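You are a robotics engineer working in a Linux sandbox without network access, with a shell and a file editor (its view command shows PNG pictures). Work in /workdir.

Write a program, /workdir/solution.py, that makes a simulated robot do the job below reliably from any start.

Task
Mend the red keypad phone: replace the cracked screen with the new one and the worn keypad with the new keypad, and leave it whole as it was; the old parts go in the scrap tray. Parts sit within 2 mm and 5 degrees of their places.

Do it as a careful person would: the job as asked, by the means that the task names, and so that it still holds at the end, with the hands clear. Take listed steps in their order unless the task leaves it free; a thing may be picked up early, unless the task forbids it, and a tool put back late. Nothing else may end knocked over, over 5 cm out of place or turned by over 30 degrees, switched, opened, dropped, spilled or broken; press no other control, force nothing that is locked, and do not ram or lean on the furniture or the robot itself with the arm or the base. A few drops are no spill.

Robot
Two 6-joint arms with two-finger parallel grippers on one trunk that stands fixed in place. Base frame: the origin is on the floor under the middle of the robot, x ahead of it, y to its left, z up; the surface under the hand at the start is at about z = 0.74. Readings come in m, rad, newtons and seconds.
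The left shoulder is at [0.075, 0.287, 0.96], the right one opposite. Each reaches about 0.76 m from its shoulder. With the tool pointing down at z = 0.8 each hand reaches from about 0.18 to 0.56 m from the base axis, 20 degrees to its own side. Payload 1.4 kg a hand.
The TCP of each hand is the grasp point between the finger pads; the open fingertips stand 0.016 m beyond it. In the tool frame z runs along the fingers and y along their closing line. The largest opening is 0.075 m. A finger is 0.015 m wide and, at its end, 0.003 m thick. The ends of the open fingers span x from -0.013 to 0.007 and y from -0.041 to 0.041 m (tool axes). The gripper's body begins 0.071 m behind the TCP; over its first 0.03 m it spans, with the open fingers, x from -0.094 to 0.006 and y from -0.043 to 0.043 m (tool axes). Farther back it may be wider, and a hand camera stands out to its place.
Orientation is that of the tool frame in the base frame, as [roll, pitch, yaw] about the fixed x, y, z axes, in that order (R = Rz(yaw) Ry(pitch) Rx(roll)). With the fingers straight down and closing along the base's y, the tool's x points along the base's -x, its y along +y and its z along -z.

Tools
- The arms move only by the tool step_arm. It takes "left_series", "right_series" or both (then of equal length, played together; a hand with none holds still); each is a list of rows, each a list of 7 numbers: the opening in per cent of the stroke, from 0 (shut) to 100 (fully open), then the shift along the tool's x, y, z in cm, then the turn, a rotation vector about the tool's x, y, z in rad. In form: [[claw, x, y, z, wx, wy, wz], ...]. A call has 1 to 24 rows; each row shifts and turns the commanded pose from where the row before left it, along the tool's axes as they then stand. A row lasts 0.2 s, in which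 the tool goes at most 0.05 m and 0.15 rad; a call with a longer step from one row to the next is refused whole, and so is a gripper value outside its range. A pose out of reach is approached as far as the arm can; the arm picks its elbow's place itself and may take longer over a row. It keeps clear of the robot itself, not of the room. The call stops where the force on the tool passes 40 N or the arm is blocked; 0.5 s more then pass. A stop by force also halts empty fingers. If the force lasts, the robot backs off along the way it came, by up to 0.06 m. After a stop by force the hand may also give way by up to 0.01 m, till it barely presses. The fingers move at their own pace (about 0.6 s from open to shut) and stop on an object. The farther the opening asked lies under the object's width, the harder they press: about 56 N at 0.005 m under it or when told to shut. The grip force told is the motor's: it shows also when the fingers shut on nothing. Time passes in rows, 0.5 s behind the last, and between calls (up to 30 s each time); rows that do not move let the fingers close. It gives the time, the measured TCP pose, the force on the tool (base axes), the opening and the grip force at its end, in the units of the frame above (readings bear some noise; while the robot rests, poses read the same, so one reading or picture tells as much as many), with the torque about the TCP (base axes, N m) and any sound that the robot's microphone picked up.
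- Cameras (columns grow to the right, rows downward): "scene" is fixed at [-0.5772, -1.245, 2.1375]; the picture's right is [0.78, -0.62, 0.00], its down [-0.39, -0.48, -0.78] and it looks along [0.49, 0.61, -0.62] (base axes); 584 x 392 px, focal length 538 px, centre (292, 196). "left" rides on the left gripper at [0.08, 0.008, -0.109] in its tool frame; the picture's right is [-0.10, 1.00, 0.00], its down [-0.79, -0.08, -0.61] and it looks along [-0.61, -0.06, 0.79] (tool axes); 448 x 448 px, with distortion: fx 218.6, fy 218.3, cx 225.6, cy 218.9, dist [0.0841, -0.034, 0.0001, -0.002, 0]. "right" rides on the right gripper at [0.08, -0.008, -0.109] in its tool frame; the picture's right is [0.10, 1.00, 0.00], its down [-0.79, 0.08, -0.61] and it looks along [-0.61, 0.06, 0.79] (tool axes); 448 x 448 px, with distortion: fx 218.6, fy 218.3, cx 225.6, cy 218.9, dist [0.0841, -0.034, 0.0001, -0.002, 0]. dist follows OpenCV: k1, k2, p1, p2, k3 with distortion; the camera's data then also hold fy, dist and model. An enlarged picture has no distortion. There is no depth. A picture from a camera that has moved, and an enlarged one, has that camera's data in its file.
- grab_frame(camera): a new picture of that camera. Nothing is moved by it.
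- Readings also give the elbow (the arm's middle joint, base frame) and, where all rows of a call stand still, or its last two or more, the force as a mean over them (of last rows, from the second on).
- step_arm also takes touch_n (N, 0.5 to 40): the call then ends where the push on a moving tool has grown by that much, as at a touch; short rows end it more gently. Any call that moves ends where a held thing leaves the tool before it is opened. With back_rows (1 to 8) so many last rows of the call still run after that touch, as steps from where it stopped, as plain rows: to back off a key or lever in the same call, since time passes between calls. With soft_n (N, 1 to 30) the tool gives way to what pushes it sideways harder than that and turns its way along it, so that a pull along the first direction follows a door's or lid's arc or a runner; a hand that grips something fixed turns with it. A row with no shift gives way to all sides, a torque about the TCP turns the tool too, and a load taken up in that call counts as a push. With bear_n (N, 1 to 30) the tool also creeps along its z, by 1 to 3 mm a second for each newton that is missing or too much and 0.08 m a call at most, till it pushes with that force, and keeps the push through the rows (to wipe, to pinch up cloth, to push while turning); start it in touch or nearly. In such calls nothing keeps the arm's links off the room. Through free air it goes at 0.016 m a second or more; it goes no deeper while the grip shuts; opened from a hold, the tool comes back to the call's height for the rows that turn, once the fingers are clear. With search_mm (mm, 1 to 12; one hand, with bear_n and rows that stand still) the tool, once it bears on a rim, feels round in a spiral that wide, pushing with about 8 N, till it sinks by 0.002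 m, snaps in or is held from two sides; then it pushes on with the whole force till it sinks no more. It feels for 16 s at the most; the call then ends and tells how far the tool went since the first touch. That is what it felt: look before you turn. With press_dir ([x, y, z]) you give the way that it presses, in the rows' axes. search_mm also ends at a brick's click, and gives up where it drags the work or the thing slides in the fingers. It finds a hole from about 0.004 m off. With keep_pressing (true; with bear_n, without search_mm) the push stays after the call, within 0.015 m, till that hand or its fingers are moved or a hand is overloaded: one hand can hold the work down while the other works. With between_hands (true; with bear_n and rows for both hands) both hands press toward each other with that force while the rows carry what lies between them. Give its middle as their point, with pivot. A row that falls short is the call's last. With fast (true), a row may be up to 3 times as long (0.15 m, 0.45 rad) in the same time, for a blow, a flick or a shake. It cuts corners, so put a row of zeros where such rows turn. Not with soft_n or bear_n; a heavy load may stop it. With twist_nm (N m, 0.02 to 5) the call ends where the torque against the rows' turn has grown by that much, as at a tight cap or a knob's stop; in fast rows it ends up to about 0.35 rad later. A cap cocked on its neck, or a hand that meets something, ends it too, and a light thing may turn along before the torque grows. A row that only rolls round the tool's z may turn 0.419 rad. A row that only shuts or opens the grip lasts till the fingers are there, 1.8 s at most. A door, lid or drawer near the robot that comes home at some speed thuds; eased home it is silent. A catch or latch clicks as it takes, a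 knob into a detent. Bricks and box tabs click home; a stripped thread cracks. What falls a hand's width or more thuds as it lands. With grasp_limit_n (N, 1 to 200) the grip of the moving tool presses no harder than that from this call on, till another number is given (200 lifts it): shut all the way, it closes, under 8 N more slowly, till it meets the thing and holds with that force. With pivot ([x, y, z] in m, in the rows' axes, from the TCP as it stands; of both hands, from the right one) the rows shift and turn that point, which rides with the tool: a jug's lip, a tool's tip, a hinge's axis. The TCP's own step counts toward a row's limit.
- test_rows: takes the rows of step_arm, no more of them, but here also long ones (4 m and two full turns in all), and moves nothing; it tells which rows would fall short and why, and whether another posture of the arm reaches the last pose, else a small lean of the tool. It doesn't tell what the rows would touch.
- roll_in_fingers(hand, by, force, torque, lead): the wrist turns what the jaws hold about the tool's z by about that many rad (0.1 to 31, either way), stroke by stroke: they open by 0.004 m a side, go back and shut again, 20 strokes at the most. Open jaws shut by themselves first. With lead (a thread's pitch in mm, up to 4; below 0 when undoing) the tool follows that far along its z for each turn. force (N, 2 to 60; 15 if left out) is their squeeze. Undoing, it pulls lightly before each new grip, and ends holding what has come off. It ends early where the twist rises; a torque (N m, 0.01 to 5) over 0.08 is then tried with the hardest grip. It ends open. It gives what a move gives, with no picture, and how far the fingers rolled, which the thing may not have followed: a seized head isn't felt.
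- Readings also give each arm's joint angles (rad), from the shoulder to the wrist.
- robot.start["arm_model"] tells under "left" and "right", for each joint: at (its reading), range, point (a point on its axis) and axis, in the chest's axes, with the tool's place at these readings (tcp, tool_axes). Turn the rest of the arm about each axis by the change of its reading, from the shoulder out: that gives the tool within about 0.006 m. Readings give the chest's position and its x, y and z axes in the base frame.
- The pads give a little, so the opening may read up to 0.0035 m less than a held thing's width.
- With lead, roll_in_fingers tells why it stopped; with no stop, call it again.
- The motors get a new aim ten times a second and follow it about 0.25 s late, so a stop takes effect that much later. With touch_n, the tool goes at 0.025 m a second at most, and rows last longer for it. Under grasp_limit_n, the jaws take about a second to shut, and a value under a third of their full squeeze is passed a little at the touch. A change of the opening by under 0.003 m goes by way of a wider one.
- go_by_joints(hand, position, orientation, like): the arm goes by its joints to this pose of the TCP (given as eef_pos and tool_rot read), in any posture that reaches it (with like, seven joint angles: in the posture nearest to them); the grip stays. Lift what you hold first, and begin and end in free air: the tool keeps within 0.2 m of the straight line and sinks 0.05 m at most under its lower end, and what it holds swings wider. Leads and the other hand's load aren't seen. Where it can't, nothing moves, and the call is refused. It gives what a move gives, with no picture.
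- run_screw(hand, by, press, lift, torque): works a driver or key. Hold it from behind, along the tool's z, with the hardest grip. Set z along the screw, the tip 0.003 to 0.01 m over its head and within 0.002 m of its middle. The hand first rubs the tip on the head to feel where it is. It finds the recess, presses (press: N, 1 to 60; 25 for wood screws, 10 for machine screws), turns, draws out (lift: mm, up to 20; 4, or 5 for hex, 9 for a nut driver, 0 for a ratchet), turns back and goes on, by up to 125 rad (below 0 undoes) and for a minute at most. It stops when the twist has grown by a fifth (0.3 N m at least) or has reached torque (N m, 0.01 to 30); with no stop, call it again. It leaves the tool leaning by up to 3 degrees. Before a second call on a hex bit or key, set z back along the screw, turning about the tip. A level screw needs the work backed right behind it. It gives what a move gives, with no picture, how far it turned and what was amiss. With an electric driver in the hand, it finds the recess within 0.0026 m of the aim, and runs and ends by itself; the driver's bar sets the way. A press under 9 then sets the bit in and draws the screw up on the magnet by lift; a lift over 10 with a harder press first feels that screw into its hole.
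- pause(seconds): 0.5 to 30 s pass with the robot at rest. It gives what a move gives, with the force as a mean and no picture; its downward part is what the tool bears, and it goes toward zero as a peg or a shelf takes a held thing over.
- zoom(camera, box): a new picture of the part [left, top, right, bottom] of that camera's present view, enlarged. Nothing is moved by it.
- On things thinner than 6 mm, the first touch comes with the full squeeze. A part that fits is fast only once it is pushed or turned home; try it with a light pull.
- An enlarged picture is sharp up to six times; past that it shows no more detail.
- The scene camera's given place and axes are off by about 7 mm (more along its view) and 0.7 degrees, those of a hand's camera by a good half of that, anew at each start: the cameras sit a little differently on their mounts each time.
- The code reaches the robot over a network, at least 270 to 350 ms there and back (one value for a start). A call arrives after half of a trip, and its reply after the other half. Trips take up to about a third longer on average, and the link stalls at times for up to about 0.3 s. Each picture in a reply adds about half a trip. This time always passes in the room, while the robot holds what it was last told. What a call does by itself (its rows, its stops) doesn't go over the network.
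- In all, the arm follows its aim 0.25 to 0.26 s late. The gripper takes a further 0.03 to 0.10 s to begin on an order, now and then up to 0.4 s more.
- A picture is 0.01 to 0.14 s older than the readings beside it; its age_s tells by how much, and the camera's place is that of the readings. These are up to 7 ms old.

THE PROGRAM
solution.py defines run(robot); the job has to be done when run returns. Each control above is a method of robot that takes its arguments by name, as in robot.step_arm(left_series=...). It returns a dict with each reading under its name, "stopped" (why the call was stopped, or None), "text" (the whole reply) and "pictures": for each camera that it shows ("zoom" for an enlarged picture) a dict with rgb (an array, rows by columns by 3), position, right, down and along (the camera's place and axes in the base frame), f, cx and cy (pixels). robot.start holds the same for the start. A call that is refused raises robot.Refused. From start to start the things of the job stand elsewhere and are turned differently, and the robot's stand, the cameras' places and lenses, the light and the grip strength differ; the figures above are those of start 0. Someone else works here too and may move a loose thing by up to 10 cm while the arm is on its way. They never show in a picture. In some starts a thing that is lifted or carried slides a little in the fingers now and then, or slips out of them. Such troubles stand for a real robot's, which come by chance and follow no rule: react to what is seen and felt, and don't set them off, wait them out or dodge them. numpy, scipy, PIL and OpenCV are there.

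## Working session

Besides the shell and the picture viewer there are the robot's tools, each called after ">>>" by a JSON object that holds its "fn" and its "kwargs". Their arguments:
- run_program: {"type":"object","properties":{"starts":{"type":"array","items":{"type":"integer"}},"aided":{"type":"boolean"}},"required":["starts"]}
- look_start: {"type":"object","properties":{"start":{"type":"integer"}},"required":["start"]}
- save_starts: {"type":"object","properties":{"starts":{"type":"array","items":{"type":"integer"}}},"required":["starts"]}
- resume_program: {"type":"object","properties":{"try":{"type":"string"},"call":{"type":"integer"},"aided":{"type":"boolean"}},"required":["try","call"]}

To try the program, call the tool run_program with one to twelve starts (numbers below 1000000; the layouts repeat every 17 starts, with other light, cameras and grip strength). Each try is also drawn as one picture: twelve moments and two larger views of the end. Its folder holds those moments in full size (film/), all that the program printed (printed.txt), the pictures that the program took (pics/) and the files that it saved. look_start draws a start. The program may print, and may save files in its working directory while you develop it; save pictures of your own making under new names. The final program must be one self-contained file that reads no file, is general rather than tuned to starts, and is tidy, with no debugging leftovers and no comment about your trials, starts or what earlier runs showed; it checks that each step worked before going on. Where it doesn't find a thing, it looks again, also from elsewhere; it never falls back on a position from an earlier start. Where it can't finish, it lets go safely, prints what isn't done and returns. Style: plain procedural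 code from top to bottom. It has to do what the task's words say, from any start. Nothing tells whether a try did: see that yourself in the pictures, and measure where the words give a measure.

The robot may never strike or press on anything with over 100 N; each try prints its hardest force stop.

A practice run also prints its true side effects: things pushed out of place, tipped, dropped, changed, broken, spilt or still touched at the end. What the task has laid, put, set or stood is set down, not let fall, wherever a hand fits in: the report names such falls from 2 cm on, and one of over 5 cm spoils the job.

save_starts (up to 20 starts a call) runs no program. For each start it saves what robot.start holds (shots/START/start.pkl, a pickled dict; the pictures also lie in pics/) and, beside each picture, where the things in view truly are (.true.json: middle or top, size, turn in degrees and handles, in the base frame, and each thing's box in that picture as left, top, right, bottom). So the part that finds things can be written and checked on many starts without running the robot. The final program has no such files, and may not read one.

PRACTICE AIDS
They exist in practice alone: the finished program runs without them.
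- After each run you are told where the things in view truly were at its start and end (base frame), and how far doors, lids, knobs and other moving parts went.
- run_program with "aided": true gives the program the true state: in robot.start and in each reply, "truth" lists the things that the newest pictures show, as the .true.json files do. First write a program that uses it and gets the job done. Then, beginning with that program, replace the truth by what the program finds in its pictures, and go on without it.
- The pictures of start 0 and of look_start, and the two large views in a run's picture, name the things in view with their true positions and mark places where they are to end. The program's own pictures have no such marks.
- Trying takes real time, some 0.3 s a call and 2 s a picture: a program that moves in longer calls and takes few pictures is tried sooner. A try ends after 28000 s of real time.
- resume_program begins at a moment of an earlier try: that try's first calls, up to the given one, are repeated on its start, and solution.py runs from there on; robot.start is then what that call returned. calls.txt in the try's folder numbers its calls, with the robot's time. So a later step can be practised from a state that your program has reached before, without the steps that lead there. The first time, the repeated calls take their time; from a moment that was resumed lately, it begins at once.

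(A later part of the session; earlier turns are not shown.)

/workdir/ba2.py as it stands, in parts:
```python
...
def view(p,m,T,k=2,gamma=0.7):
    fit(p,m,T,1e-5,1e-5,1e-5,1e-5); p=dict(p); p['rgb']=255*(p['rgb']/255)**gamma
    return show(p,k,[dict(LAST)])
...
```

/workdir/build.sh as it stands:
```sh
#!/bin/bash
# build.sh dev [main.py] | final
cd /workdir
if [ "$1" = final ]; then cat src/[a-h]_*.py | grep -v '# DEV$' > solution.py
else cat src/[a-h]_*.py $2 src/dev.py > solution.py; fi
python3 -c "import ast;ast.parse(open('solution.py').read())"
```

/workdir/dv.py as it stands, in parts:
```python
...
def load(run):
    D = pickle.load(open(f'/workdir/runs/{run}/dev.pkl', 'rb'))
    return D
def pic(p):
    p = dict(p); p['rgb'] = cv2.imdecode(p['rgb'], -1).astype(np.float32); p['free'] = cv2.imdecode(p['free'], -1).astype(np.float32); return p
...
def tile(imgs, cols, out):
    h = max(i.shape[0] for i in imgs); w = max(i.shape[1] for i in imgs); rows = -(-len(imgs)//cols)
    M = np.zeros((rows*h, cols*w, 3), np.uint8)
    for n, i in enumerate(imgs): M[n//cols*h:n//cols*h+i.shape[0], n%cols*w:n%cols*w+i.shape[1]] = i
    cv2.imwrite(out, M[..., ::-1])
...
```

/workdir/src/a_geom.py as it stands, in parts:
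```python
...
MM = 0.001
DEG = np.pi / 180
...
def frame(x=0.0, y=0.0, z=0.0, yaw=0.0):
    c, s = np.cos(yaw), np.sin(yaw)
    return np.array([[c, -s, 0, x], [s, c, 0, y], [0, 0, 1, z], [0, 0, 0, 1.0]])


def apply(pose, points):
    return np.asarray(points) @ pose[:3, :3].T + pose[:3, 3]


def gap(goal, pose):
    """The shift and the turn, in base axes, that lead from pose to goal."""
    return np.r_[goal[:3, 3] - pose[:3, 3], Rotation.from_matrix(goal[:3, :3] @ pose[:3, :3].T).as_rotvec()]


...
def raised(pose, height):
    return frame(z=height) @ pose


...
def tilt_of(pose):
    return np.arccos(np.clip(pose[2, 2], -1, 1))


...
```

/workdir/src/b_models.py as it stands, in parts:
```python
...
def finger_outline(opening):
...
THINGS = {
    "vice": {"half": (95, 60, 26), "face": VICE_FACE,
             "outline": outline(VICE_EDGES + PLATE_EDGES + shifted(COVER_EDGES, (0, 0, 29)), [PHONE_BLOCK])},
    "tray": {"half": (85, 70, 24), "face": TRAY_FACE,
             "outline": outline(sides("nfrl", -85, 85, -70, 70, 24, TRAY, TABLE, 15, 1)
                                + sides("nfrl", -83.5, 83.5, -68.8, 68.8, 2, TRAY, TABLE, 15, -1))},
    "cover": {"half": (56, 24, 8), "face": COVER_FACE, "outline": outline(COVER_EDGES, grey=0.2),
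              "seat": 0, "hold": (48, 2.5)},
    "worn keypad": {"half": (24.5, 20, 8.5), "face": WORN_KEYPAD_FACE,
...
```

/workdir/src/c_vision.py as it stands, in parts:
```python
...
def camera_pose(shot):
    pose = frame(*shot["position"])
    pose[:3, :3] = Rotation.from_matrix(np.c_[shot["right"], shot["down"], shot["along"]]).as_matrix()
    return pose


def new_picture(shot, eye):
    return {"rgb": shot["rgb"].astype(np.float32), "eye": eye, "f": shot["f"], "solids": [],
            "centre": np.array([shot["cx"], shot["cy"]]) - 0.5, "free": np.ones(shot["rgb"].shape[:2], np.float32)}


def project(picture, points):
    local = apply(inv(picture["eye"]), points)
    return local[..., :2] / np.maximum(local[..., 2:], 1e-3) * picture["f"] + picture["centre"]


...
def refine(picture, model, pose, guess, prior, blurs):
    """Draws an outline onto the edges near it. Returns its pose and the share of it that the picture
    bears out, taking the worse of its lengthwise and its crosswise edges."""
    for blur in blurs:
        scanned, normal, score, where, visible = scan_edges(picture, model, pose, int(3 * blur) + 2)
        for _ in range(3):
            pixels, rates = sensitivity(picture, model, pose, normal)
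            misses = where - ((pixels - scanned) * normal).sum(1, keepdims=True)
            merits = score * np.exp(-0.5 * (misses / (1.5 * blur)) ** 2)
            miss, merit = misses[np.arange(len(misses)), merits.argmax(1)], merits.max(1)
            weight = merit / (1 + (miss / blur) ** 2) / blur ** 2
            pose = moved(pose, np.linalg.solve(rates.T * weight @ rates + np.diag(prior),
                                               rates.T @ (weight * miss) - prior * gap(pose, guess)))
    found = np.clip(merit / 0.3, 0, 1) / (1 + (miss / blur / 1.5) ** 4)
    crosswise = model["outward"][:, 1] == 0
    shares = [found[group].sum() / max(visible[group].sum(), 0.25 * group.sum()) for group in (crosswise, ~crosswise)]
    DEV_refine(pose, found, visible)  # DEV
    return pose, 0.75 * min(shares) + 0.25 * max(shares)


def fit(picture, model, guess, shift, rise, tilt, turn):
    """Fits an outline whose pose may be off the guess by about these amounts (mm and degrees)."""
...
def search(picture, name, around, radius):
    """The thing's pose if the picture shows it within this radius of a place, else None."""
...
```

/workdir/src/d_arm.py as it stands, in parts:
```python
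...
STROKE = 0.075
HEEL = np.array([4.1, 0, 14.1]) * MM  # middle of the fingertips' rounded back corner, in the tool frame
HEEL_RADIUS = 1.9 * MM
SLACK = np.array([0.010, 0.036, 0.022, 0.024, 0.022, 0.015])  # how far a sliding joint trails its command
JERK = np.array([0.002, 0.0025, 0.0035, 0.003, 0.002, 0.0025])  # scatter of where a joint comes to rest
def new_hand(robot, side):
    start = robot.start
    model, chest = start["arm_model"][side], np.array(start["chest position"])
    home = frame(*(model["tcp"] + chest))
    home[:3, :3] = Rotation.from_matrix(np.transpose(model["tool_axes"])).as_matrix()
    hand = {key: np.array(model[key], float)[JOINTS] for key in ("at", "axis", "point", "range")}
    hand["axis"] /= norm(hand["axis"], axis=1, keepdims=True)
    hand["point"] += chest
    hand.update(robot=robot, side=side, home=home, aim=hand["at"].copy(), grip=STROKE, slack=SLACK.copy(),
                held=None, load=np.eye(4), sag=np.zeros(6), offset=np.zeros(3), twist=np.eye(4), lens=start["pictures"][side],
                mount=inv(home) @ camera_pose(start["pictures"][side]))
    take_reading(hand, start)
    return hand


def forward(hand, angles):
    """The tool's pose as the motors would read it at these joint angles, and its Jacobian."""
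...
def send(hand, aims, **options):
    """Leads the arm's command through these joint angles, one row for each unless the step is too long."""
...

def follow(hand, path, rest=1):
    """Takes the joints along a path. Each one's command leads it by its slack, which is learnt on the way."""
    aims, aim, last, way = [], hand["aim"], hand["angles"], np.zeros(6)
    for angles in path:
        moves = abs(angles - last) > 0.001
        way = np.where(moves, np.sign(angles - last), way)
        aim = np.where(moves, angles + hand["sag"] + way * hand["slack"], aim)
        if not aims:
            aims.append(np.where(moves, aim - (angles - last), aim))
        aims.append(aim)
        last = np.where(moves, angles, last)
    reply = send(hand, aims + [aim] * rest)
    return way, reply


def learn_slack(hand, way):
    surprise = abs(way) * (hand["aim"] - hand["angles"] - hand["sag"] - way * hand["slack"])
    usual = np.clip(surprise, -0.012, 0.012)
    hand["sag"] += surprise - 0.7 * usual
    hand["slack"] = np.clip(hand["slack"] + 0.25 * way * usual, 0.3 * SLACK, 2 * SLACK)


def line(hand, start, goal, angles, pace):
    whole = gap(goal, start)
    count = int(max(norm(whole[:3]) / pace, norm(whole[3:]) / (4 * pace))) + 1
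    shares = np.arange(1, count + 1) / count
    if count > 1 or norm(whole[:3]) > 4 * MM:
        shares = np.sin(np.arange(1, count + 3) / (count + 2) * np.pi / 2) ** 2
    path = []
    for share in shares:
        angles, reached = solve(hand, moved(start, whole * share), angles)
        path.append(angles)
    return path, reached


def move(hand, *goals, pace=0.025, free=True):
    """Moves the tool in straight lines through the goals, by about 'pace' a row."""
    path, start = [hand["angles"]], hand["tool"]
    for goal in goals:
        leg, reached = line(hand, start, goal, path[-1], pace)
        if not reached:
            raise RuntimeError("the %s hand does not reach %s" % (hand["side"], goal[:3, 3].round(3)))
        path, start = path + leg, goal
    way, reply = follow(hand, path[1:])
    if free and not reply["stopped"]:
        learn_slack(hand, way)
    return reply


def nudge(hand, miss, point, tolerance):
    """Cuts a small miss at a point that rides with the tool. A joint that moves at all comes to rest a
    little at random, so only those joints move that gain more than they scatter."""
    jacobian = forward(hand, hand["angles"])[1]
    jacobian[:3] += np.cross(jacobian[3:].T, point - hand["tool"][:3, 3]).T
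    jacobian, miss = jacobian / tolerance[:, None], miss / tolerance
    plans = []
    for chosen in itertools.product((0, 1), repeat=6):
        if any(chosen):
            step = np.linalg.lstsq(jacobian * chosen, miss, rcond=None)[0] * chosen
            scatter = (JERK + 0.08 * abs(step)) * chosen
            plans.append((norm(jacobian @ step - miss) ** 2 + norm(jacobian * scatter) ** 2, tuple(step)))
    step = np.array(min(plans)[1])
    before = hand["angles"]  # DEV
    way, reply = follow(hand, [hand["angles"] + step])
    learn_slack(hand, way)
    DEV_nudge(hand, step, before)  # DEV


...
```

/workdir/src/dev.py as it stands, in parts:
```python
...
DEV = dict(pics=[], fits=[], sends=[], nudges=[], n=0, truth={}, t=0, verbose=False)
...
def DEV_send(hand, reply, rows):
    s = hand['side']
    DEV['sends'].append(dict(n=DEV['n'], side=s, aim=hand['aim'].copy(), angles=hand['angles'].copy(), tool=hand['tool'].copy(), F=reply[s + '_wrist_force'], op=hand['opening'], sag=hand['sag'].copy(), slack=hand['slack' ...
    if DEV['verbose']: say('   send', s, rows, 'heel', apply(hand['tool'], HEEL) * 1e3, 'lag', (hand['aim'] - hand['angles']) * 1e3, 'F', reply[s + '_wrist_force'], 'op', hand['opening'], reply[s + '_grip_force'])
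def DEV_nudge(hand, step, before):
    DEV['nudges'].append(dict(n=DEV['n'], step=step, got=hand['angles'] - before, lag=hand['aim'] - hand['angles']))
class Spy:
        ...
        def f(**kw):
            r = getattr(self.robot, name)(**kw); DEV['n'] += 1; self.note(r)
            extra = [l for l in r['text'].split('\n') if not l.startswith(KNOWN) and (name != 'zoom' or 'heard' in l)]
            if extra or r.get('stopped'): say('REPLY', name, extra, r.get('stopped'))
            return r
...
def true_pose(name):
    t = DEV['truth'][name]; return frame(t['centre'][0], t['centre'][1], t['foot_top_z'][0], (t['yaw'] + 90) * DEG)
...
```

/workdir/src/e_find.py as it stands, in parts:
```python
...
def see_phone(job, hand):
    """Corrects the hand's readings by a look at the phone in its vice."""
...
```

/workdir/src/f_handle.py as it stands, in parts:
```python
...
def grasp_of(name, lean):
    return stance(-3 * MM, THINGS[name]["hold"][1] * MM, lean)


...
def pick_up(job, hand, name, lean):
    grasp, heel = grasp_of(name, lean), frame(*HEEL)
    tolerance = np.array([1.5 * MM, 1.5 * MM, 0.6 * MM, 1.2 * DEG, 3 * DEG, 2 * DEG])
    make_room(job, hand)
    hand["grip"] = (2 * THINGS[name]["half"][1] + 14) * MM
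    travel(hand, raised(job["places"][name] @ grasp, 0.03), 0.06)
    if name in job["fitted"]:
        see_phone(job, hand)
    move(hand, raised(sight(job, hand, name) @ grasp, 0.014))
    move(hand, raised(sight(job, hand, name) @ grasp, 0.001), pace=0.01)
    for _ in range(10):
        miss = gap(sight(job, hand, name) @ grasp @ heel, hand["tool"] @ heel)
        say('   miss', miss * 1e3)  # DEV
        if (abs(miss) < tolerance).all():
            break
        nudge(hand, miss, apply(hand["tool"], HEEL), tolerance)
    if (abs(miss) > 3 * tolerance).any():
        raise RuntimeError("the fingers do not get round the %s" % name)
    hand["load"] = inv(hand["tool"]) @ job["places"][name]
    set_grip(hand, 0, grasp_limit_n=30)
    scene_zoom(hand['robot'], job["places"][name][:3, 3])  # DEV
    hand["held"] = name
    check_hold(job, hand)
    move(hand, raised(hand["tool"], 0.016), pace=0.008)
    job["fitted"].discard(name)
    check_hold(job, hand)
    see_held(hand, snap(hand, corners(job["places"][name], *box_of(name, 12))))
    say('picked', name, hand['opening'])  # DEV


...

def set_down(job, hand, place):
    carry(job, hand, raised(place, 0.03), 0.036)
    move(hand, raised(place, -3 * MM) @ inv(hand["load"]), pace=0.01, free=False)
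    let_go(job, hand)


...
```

View /workdir/o.png

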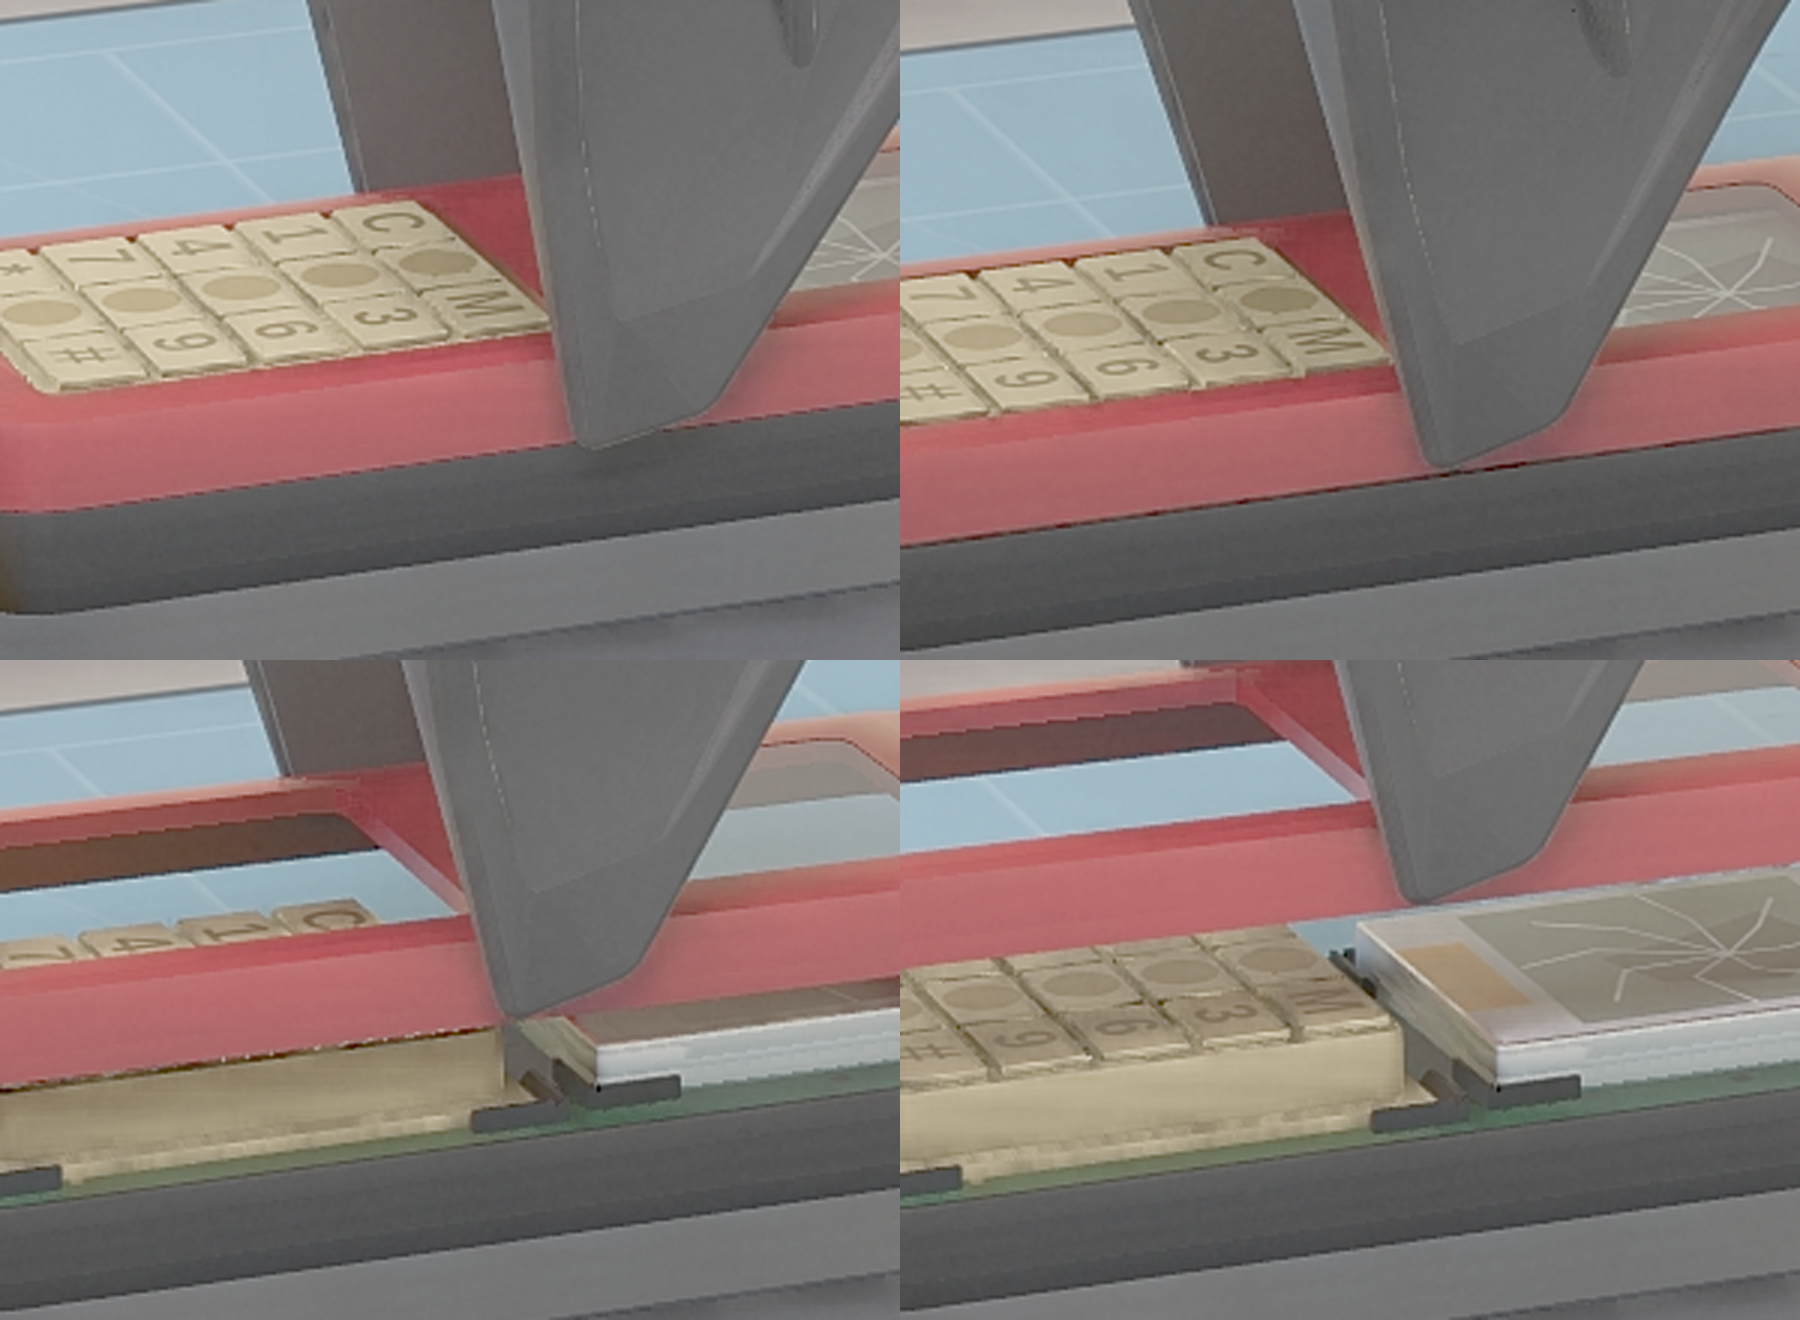

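```bash
cd /workdir; cat > t15.py <<'E'
from ba2 import *
for run in ('008_start13','008_start12','007_start13'):
    D=load(run); print(run, D['truth']['phone vice']['foot_top_z'],D['truth']['red front cover']['foot_top_z'])
    for s in D['sends'][-5:] if '008' in run else []: print('  send',s['n'],apply(s['tool'],HEEL)*1e3,(s['aim']-s['angles'])*1e3,s['F'])
    for p in D['pics']:
        if p['side']!='left' or ('007' in run and 6<p['n']<65) or p['n']>90: continue
        p=pic(p); M=inv(p['tool'])@p['eye']; out=''
        q=dict(p,free=p['free']*0+1)
        T,sh=fit(q,finger_outline(min(p['opening'],.075) if p['opening']<0.074 else .075),p['tool'],4,4,.4,.4)
        g=[f['pose'] for f in p.get('fits',[]) if len(f['model']['at'])==len(THINGS['cover']['outline']['at'])]
        if '007' in run and 65<=p['n']<86: g=[p['tool']@inv(grasp_of('cover',15*DEG))]
        if g:
            p['solids']=[]; C,s2=fit(p,THINGS['cover']['outline'],g[-1],3,4,3,2); out=f"heel in cover {apply(inv(C)@p['tool'],HEEL)*1e3-[0,0,1.9]} {s2:.2f}"
        print(p['n'],'op',p['opening'],'mount',M[:3,3]*1e3,'fingers',gap(inv(p['tool'])@T,np.eye(4))*1e3,round(sh,2),out)
E
python3 t15.py
```

```text
008_start13 [0.74, 0.766] [0.769, 0.779]
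  send 15 [347.84 -27.96 781.4 ] [  8.38  19.74  11.89 -17.97 -17.35  15.81] [0.0, 0.1, 1.5]
  send 17 [350.02 -29.95 773.76] [  8.48  27.35   7.91 -14.63  19.6   13.7 ] [0.7, 1.1, 2.7]
  send 19 [349.58 -30.36 772.17] [  6.67  23.95   7.38 -11.51  18.17  12.3 ] [0.0, -0.5, 4.7]
  send 21 [349.28 -28.69 782.39] [  7.07 -43.8  -18.43  21.8   14.6   12.47] [0.6, 0.3, -3.0]
  send 23 [336.02  73.95 770.88] [ -5.66  18.33   8.14 -16.73 -16.9  -14.73] [-0.2, -1.1, 1.7]
2 op 0.075 mount [  79.      9.06 -109.25] fingers [ 2.47  4.17  2.27 -0.25 -2.26 -0.95] 0.93 
11 op 0.075 mount [  76.28    4.96 -111.71] fingers [ 0.    0.05 -0.09 -0.17 -0.14  0.37] 1.0 
13 op 0.062 mount [  76.28    4.96 -111.71] fingers [-0.1  -0.06  0.35  0.38 -1.37 -1.14] 0.88 
14 op 0.062 mount [  76.28    4.96 -111.71] fingers [-0.11 -0.08  0.36  1.22 -1.27 -0.75] 0.86 heel in cover [-3.32  2.37 30.13] 1.00
16 op 0.062 mount [  76.28    4.96 -111.71] fingers [-0.08 -0.07  0.22 -0.07 -1.53 -1.08] 0.86 heel in cover [-4.98  2.79 10.86] 1.00
18 op 0.062 mount [  76.28    4.96 -111.71] fingers [-0.06 -0.07  0.19 -0.29 -1.04 -1.69] 0.58 heel in cover [-3.3   0.41  3.07] 0.99
22 op 0.0472 mount [  76.28    4.96 -111.71] fingers [ 0.01 -0.03  0.17 -0.76 -0.28 -0.89] 0.18 heel in cover [-3.89  0.14  1.24] 0.77
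24 op 0.0472 mount [  76.28    4.96 -111.71] fingers [-0.   -0.   -0.17 -0.64 -1.73  0.04] 0.39 heel in cover [-3.82  0.07  1.07] 0.68
008_start12 [0.74, 0.766] [0.774, 0.782]
  send 20 [457.11 102.48 774.06] [  3.63  25.9   16.13 -22.5   14.76  14.83] [0.2, -0.1, 2.7]
  send 22 [456.3  102.54 772.69] [  3.01  23.17  15.13 -22.28  14.01  15.87] [-1.0, 1.0, 2.4]
  send 24 [456.63 101.85 772.51] [  2.51  22.76  14.99 -19.9   14.26  10.73] [-0.7, 0.4, 3.7]
  send 26 [453.86 103.69 780.5 ] [  3.01 -41.24 -14.93  16.52  12.74  10.54] [0.5, -0.2, -2.9]
  send 28 [448.91 205.65 776.37] [ -7.77  26.03  11.21 -18.19 -16.95 -16.32] [1.0, -0.4, 1.9]
2 op 0.075 mount [  80.36    6.64 -109.52] fingers [ 4.65  1.16 -5.09 -0.74 -2.71  0.16] 0.58 
4 op 0.075 mount [  80.36    6.64 -109.52] fingers [ 4.72  1.24 -5.29 -1.16 -2.71  1.25] 0.88 
14 op 0.075 mount [  75.36    5.43 -104.34] fingers [ 0.02  0.03 -0.28 -0.41 -1.73 -0.21] 0.97 
16 op 0.062 mount [  75.36    5.43 -104.34] fingers [-0.18 -0.07  0.45  0.07 -2.59 -0.33] 0.88 
17 op 0.062 mount [  75.36    5.43 -104.34] fingers [-0.14 -0.08  0.39  0.63 -2.57  0.26] 0.86 heel in cover [-4.89 -2.81 33.19] 1.00
19 op 0.062 mount [  75.36    5.43 -104.34] fingers [-0.18 -0.06  0.41 -0.51 -2.45 -0.78] 0.75 heel in cover [-2.3   0.26 16.75] 1.00
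21 op 0.062 mount [  75.36    5.43 -104.34] fingers [-0.07 -0.04  0.23 -1.3  -2.35 -1.07] 0.58 heel in cover [-3.04  0.7   3.44] 0.99
23 op 0.062 mount [  75.36    5.43 -104.34] fingers [-0.09 -0.06  0.23 -1.52 -2.5  -1.31] 0.57 heel in cover [-3.74  0.8   2.03] 0.99
27 op 0.0472 mount [  75.36    5.43 -104.34] fingers [-0.36 -0.06  0.8  -1.48 -2.37 -1.32] 0.2 heel in cover [-3.47  0.    1.75] 0.78
29 op 0.0472 mount [  75.36    5.43 -104.34] fingers [-0.26 -0.05  0.51 -0.08 -2.09 -0.62] 0.28 heel in cover [-3.52  0.06  1.78] 0.68
007_start13 [0.74, 0.766] [0.74, 0.748]
4 op 0.075 mount [  79.      9.06 -109.25] fingers [ 2.51  4.16  2.21  0.33 -1.29 -0.65] 0.94 
65 op 0.062 mount [  76.32    4.89 -111.6 ] fingers [-0.11 -0.07  0.26 -0.29 -1.65 -1.33] 0.59 heel in cover [-2.26  0.87  2.18] 0.99
69 op 0.0468 mount [  76.32    4.89 -111.6 ] fingers [-0.28 -0.02  0.71 -0.83 -0.54  0.06] 0.34 heel in cover [-2.47  0.06  2.18] 0.74
80 op 0.0468 mount [  76.32    4.89 -111.6 ] fingers [-0.45 -0.09  1.05 -0.31 -1.44 -1.47] 0.24 heel in cover [-2.58  0.06  2.29] 0.72
82 op 0.0468 mount [  76.32    4.89 -111.6 ] fingers [-0.13  0.02  0.35 -0.58 -0.21  0.05] 0.31 heel in cover [-2.44  0.05  2.18] 0.65
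84 op 0.0468 mount [  76.32    4.89 -111.6 ] fingers [-0.2  -0.03  0.37 -0.44 -0.83 -0.98] 0.26 heel in cover [-2.63  0.03  2.32] 0.65
87 op 0.0618 mount [  76.32    4.89 -111.6 ] fingers [-0.08  0.01  0.13 -0.49 -1.16 -0.8 ] 1.0 
89 op 0.0748 mount [  76.32    4.89 -111.6 ] fingers [-0.14 -0.02  0.16 -0.19  0.17  0.31] 1.0 
```

```bash
cd /workdir; cat >> ba2.py <<'E'
def scenepic(f):
    import json
    j=json.load(open(f'/workdir/runs/{f}_zoom.json')); j['rgb']=cv2.imread(f'/workdir/runs/{f}_zoom.png')[...,::-1]
    p=new_picture(j,camera_pose(j)); p.update(n=f,side='',tag=''); return p
E
cat runs/007_start13/pics/086_zoom.json | tr -d ' \n' | cut -c1-500; cat > t16.py <<'E'
from ba2 import *
ims=[]
for run,n,f,h in (('008_start13',22,'025',0),('007_start13',69,'080',0),('008_start12',27,'031',0),('007_start12',77,'089',0)):
    D=load(run); p=pic([p for p in D['pics'] if p['n']==n][0]); p['solids']=[]
    C,s2=fit(p,THINGS['cover']['outline'],p['tool']@inv(grasp_of('cover',(10 if '008' in run else 15 if '13' in run else 25)*DEG)),3,4,3,2)
    S=scenepic(f'{run}/pics/{f}'); V=true_pose(D['truth'],'phone vice')
    V2=search(S,'vice',V[:3,3],0.1)
    if V2 is None: V2,q=fit(S,THINGS['vice']['outline'],V,40,10,2,2)
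    C2,q=fit(S,THINGS['cover']['outline'],raised(V2,0.029),3,3,1,1); print(s2,q,np.degrees(np.arcsin(S['eye'][2,2])))
    T=C2@inv(C)@p['tool']; k=4; img=view(S,THINGS['cover']['outline'],C2,k,0.5)
    for y,c in ((-24,(255,255,0)),(-26.5,(0,255,255)),(24,(255,255,0)),(26.5,(0,255,255))):
        u=project(S,apply(T,np.array([(6,y,0),(6,y,16),(-6,y,16),(-20,y,0)])*MM)); cv2.polylines(img,[np.int32(((u+.5)*k-.5)*16)],False,c,1,cv2.LINE_AA,4)
    u=np.int32(project(S,apply(C2,(0,0,.004)))*k); ims.append(img[max(0,u[1]-330):u[1]+330,max(0,u[0]-450):u[0]+450])
tile(ims,2,'o.png')
E
python3 t16.py
```

```text
{"position":[0.0928,-0.775,1.036],"right":[0.931,-0.3651,0.0],"down":[-0.0882,-0.225,-0.9704],"along":[0.3542,0.9034,-0.2416],"f":3228.8,"cx":390.3,"cy":-56.1,"age_s":0.068}
0.7683437612512573 0.5799545700126316 -13.98290712979397
0.7445531218533268 0.6248910504166939 -13.98290712979397
0.7783848767807622 0.0 -13.498481326984665
0.749815305025767 0.19605761613116046 -13.498481326984665
```

View /workdir/o.png

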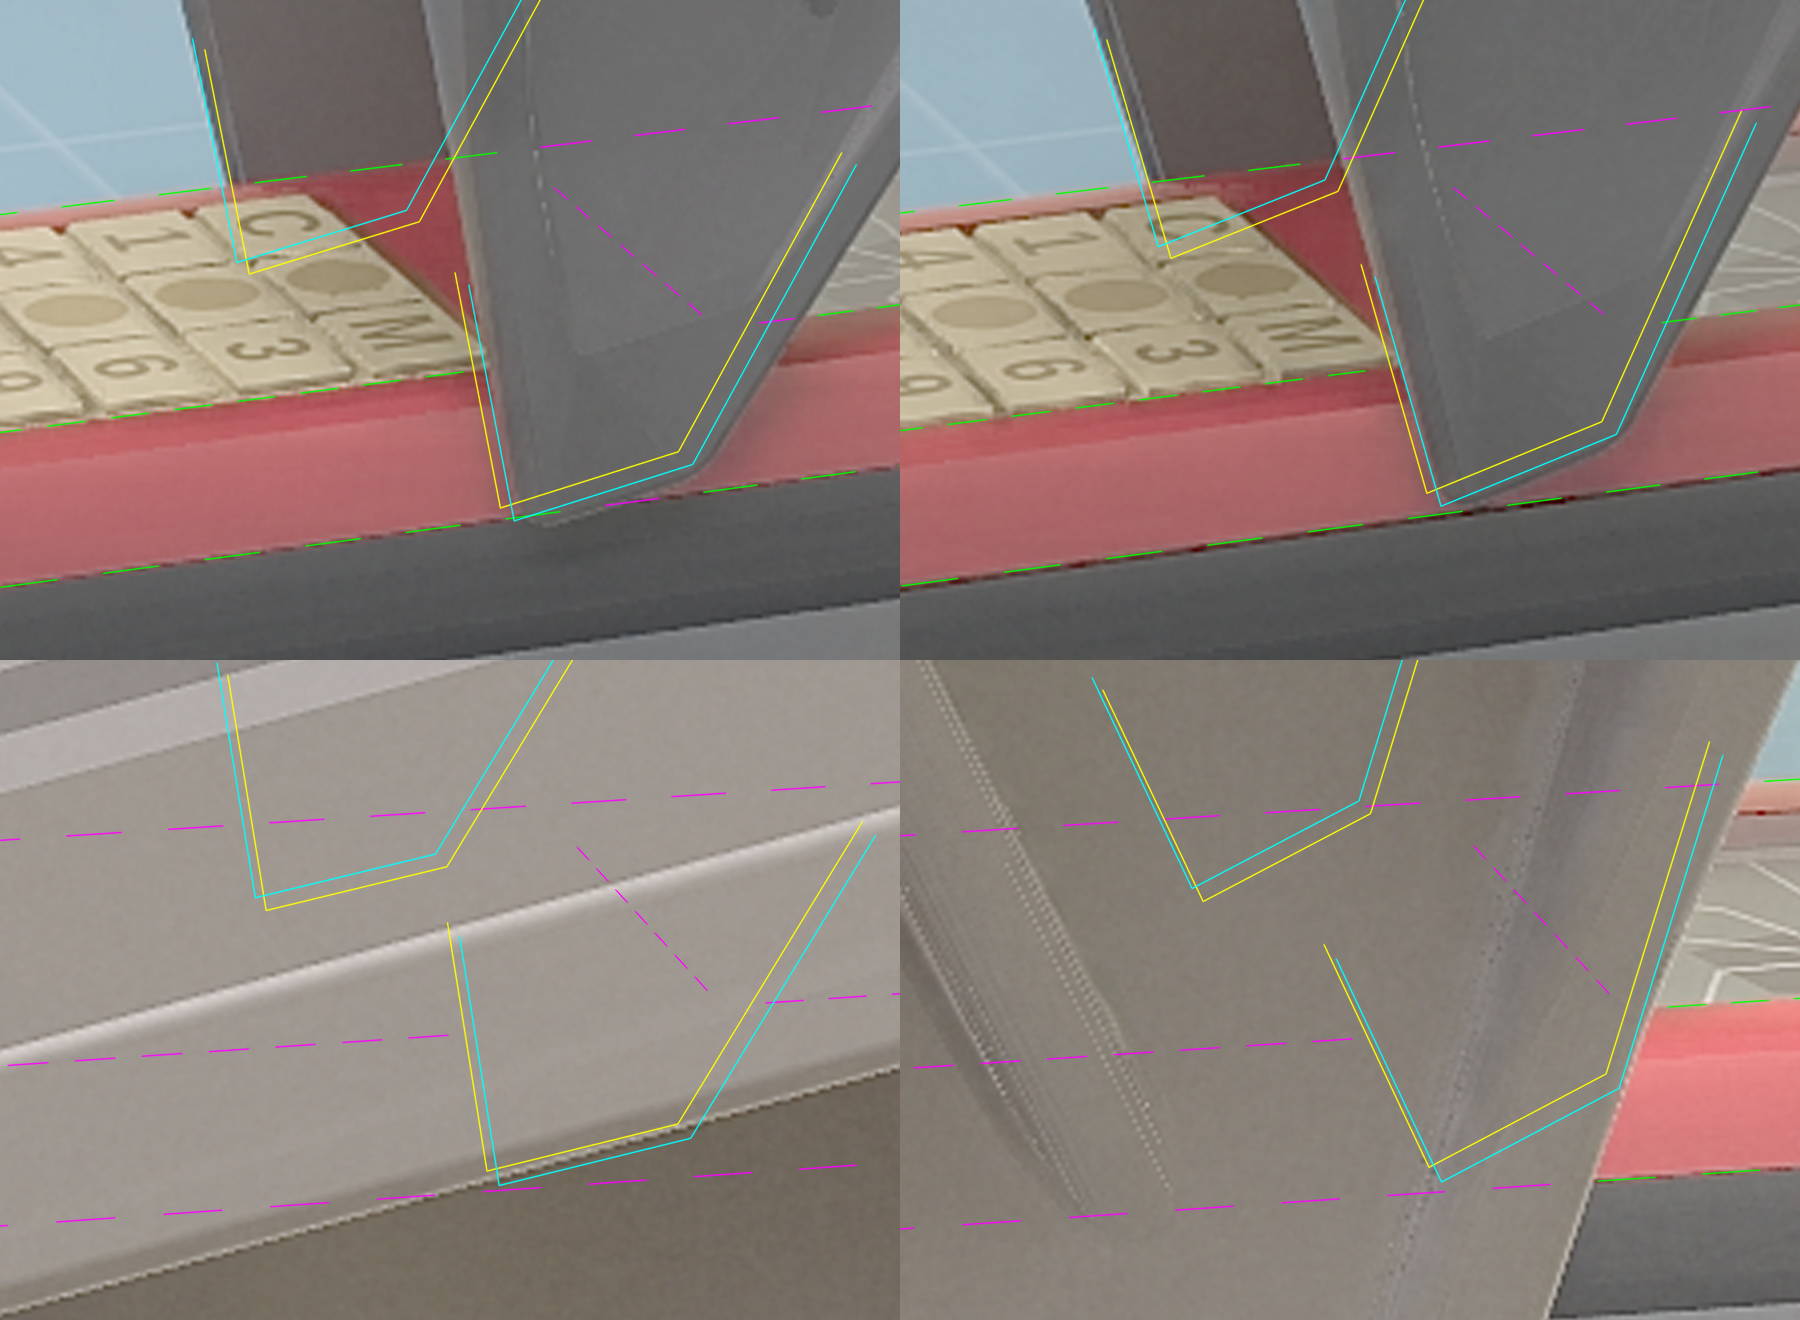

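```bash
cd /workdir
sed -i 's/HEEL = np.array(\[4.1, 0, 14.1\])/HEEL = np.array([3.7, 0, 14.7])/' src/d_arm.py; sed -i 's/"hold": (48, 2.5)/"hold": (48, 3.2)/' src/b_models.py; sed -i 's/max(visible\[group\].sum(), 0.25 \* group.sum())/max(visible[group].sum(), 12)/' src/c_vision.py
python3 dv.py 008_start12 2 2 27 29; python3 - <<'E'
import sys; sys.path.insert(0,'/workdir')
from dv import *
np.set_printoptions(precision=0)
for r in ('008_start13','008_start12'):
  for s in load(r)['sends']:
    if s['side']=='left': print(s['n'],apply(s['tool'],HEEL)*1e3,'lag',(s['aim']-s['angles'])*1e3,'sag',s['sag']*1e3,'slack',s['slack']*1e3)
E
```

```text
1 [271. 331. 884.] lag [ -5. -21.  19. -24. -22. -11.] sag [0. 0. 0. 0. 0. 0.] slack [10. 36. 22. 24. 22. 15.]
10 [351. -30. 817.] lag [  8.  26. -15.  17.  23.  14.] sag [ 2.  7. -1.  0.  0.  1.] slack [ 9. 33. 21. 24. 22. 14.]
12 [349. -29. 800.] lag [  8.  27. -21.  15. -21.  18.] sag [ 1.  1.  1. -2.  0.  1.] slack [ 8. 30. 20. 22. 22. 14.]
15 [348. -28. 781.] lag [  8.  20.  12. -18. -17.  16.] sag [ 1. -0.  1. -2.  1.  2.] slack [ 8. 29. 20. 22. 22. 14.]
17 [351. -30. 773.] lag [  8.  27.   8. -15.  20.  14.] sag [ 1. -3. -2. -0.  1.  2.] slack [ 8. 27. 18. 21. 22. 14.]
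19 [350. -30. 772.] lag [  7.  24.   7. -12.  18.  12.] sag [ 1. -2. -5.  2. -0.  2.] slack [ 8. 28. 16. 19. 21. 14.]
21 [350. -29. 782.] lag [  7. -44. -18.  22.  15.  12.] sag [ 1. -2. -5.  2. -0.  2.] slack [ 8. 28. 16. 19. 21. 14.]
23 [337.  74. 770.] lag [ -6.  18.   8. -17. -17. -15.] sag [ 1. -8. -4.  2. -0.  2.] slack [ 8. 31. 15. 19. 21. 14.]
1 [269. 330. 883.] lag [ -6. -15.  13. -24. -18. -15.] sag [0. 0. 0. 0. 0. 0.] slack [10. 36. 22. 24. 22. 15.]
3 [269. 380. 876.] lag [ -3.  10. -20. -17. -14. -12.] sag [ 1. 13. -3. -0.  1.  0.] slack [ 9. 33. 20. 24. 21. 15.]
7 [272. 330. 887.] lag [  6. -13.  14.  23.  16.  14.] sag [  3. -15.  -2.  -0.   3.   1.] slack [ 8. 30. 19. 24. 19. 14.]
13 [459. 104. 817.] lag [  6.  26. -23.  24.  14.  11.] sag [ 1.  8. -3. -0.  1.  0.] slack [ 7. 27. 18. 24. 18. 14.]
15 [457. 103. 801.] lag [ -7.  24. -18.  19. -16.  13.] sag [ 1.  6. -3. -0. -0. -1.] slack [ 6. 25. 19. 24. 17. 13.]
18 [459. 104. 787.] lag [ -5.  23.  23. -29. -17. -14.] sag [ 0.  4. -2. -2.  0. -0.] slack [ 6. 23. 18. 23. 16. 13.]
20 [458. 102. 774.] lag [  4.  26.  16. -22.  15.  15.] sag [ 0.  3.  0. -3. -0. -1.] slack [ 6. 22. 19. 24. 17. 14.]
22 [457. 103. 772.] lag [  3.  23.  15. -22.  14.  16.] sag [-0.  3. -1. -2. -1. -0.] slack [ 5. 22. 19. 23. 16. 14.]
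24 [457. 102. 772.] lag [  3.  23.  15. -20.  14.  11.] sag [-0.  3. -1. -2. -1.  1.] slack [ 5. 22. 19. 23. 16. 14.]
26 [454. 104. 780.] lag [  3. -41. -15.  17.  13.  11.] sag [-0.  3. -1. -2. -1.  1.] slack [ 5. 22. 19. 23. 16. 14.]
28 [449. 206. 776.] lag [ -8.  26.  11. -18. -17. -16.] sag [ -0. -10.   0.  -3.  -1.   1.] slack [ 5. 25. 17. 22. 16. 14.]
```

View /workdir/o.png

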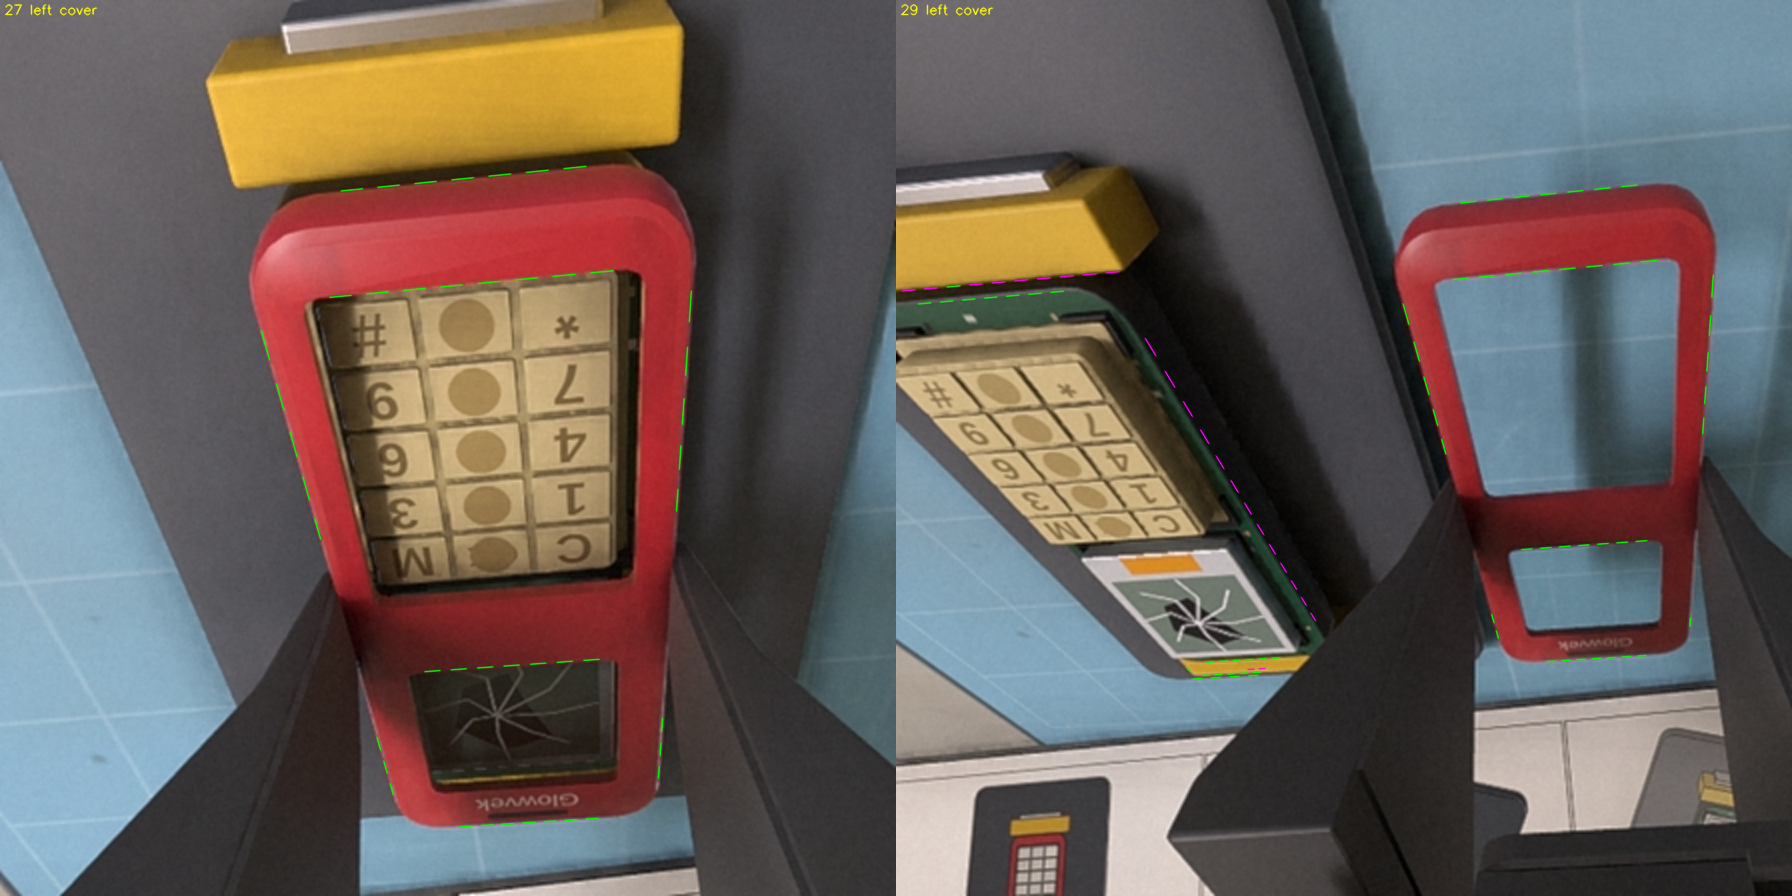

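```bash
cd /workdir; cat > t17.py <<'E'
from dv import *
np.set_printoptions(precision=1)
class R: start=pickle.load(open('shots/0/start.pkl','rb'))
H={s:new_hand(R,s) for s in ('left','right')}
def pts(hand,angles):
    pose=np.eye(4); out=[]
    for axis,point,a in zip(hand['axis'],hand['point'],angles-hand['at']):
        out.append(apply(pose,point)); turn=Rotation.from_rotvec(axis*a).as_matrix(); link=frame(*(point-turn@point)); link[:3,:3]=turn; pose=pose@link
    return np.array(out+[(pose@hand['home'])[:3,3]])
rows=[]
for r in sys.argv[1:]:
  for s in load(r)['sends']:
    P=pts(H[s['side']],s['angles']); d=P[6,:2]-P[0,:2]; d/=norm(d); rad=(P[:,:2]-P[0,:2])@d
    rows.append(np.r_[(s['aim']-s['angles'])*1e3,rad])
A=np.array(rows); print(H['left']['range'].T); print(pts(H['left'],H['left']['at'])*1e3)
for sg in (1,-1):
    B=A[A[:,1]*sg>0]; B=B[np.argsort(B[:,9])]
    for c in np.array_split(B,8): print(sg,'rad',c[:,7:].mean(0)*1e3,'lag2',c[:,1].mean().round(1),c[:,1].std().round(1))
E
python3 t17.py 007_start13 007_start12 008_start13 008_start12
```

```text
[[-2.6 -1.5  0.  -1.5  0.  -2.1]
 [ 3.   2.1  3.1  1.5  3.1  2.1]]
[[  59.9  300.   919.1]
 [  75.4  287.3  960. ]
 [ 100.3  266.9 1222. ]
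 [ 293.1  109.  1261.3]
 [ 324.7   83.1 1188. ]
 [ 294.1  107.1 1152. ]
 [ 250.   103.8 1021.1]]
1 rad [ 20.  122.3 319.  379.  352.6 356.8] lag2 20.2 6.3
1 rad [ 20.  153.4 363.8 430.5 409.2 428.9] lag2 20.9 0.9
1 rad [ 20.  154.  370.6 435.5 412.7 427.5] lag2 22.5 3.3
1 rad [ 20.  184.8 417.4 474.7 445.9 448.3] lag2 27.7 1.9
1 rad [ 20.  195.9 429.4 483.7 452.4 450.2] lag2 24.7 2.4
1 rad [ 20.  198.4 430.3 485.2 454.4 453.9] lag2 26.0 2.6
1 rad [ 20.  196.3 435.4 487.2 454.5 451.4] lag2 27.1 2.4
1 rad [ 20.  218.7 458.2 509.1 476.1 474.2] lag2 28.1 5.2
-1 rad [ 20.  -38.6 203.6 260.  230.8 222. ] lag2 -15.5 2.7
-1 rad [ 20.   90.7 310.2 373.8 350.2 362.5] lag2 -29.9 4.7
-1 rad [ 20.  151.3 360.  427.6 407.1 429.4] lag2 -34.5 4.8
-1 rad [ 20.  154.4 365.4 432.4 411.4 432. ] lag2 -34.7 1.9
-1 rad [ 20.  158.8 380.6 443.8 419.7 435.7] lag2 -33.9 2.3
-1 rad [ 20.  190.5 425.  480.9 450.7 455.2] lag2 -34.3 2.6
-1 rad [ 20.  198.5 429.4 484.9 454.5 458.2] lag2 -35.6 1.3
-1 rad [ 20.  202.7 432.6 486.9 455.7 455.3] lag2 -39.3 2.5
```

```bash
cd /workdir; python3 - <<'E'
s=open('src/d_arm.py').read()
s=s.replace("SLACK = np.array([0.010, 0.036, 0.022, 0.024, 0.022, 0.015])  # how far a sliding joint trails its command",
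"""# How far each joint trails its command while it slides backward and forward; the shoulder's is per metre of reach.
LAG = np.array([[-0.006, -0.08, -0.02, -0.021, -0.019, -0.015], [0.007, 0.055, 0.013, 0.021, 0.019, 0.015]])""")
s=s.replace("grip=STROKE, slack=SLACK.copy(),\n                held=None, load=np.eye(4), sag=np.zeros(6),","grip=STROKE, learnt=np.zeros((2, 6)),\n                held=None, load=np.eye(4),")
i=s.index('def follow('); j=s.index('def line(')
s=s[:i]+'''def lags(hand, angles):
    lifts = abs(forward(hand, angles)[1][2, 1]) + 0.03 - 0.25 * np.sin(tilt_of(-hand["tool"]) - 10 * DEG)
    return LAG * [1, lifts, 1, 1, 1, 1] + hand["learnt"]


def follow(hand, path, free=True):
    """Takes the joints along a path. Each one's command leads it by its lag, which is learnt in free air,
    and is eased at the end, so that the joint does not creep on."""
    aims, aim, last, way = [], hand["aim"], hand["angles"], np.zeros(6)
    for angles in path:
        moves = abs(angles - last) > 0.001
        way = np.where(moves, np.sign(angles - last), way)
        back, forth = lags(hand, angles)
        aim = np.where(moves, angles + np.where(way > 0, forth, back), aim)
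        if not aims:
            aims.append(np.where(moves, aim - (angles - last), aim))
        aims.append(aim)
        last = np.where(moves, angles, last)
    reply = send(hand, aims + [aim, aim, aim - 0.25 * way * (forth - back)])
    if free and not reply["stopped"]:
        surprise = abs(way) * (last - hand["angles"])
        usual = np.clip(surprise, -0.015, 0.015)
        hand["learnt"] += surprise - usual + 0.5 * usual * [way < 0, way > 0]
    DEV_follow(hand, way, aim, last, len(path), free)  # DEV
    return reply


'''+s[j:]
s=s.replace('''    lifts = abs(forward(hand, angles)[1][2, 1]) + 0.03 - 0.25 * np.sin(tilt_of(-hand["tool"]) - 10 * DEG)
    return LAG * [1, lifts, 1, 1, 1, 1] + hand["learnt"]''','''    reach = 0.02 + 0.264 * np.sin(angles[1]) + 0.252 * np.sin(angles[1] + angles[2] - 0.24)
    return LAG * [1, max(reach, 0.15), 1, 1, 1, 1] + hand["learnt"]''')
s=s.replace('''    way, reply = follow(hand, path[1:])
    if free and not reply["stopped"]:
        learn_slack(hand, way)
    return reply''','''    return follow(hand, path[1:], free)''')
s=s.replace('''    way, reply = follow(hand, [hand["angles"] + step])
    learn_slack(hand, way)
''','''    follow(hand, [hand["angles"] + step])
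''')
open('src/d_arm.py','w').write(s)
s=open('src/dev.py').read()
s=s.replace(", sag=hand['sag'].copy(), slack=hand['slack'].copy()","")
s=s.replace("def DEV_nudge","""def DEV_follow(hand, way, aim, last, n, free):
    DEV.setdefault('follows', []).append(dict(n=DEV['n'], side=hand['side'], way=way, aim=aim, goal=last, angles=hand['angles'].copy(), rows=n, free=free, held=hand['held']))
def DEV_nudge""").replace("dict(n=DEV['n'], step=step,","dict(n=DEV['n'], side=hand['side'], step=step,")
open('src/dev.py','w').write(s)
s=open('src/f_handle.py').read()
s=s.replace('''0.044)
    see_phone(job, hand)
    set_down''','''0.044)
    set_down''')
open('src/f_handle.py','w').write(s)
E
./build.sh dev x2.py && echo ok
```

```text
ok
```

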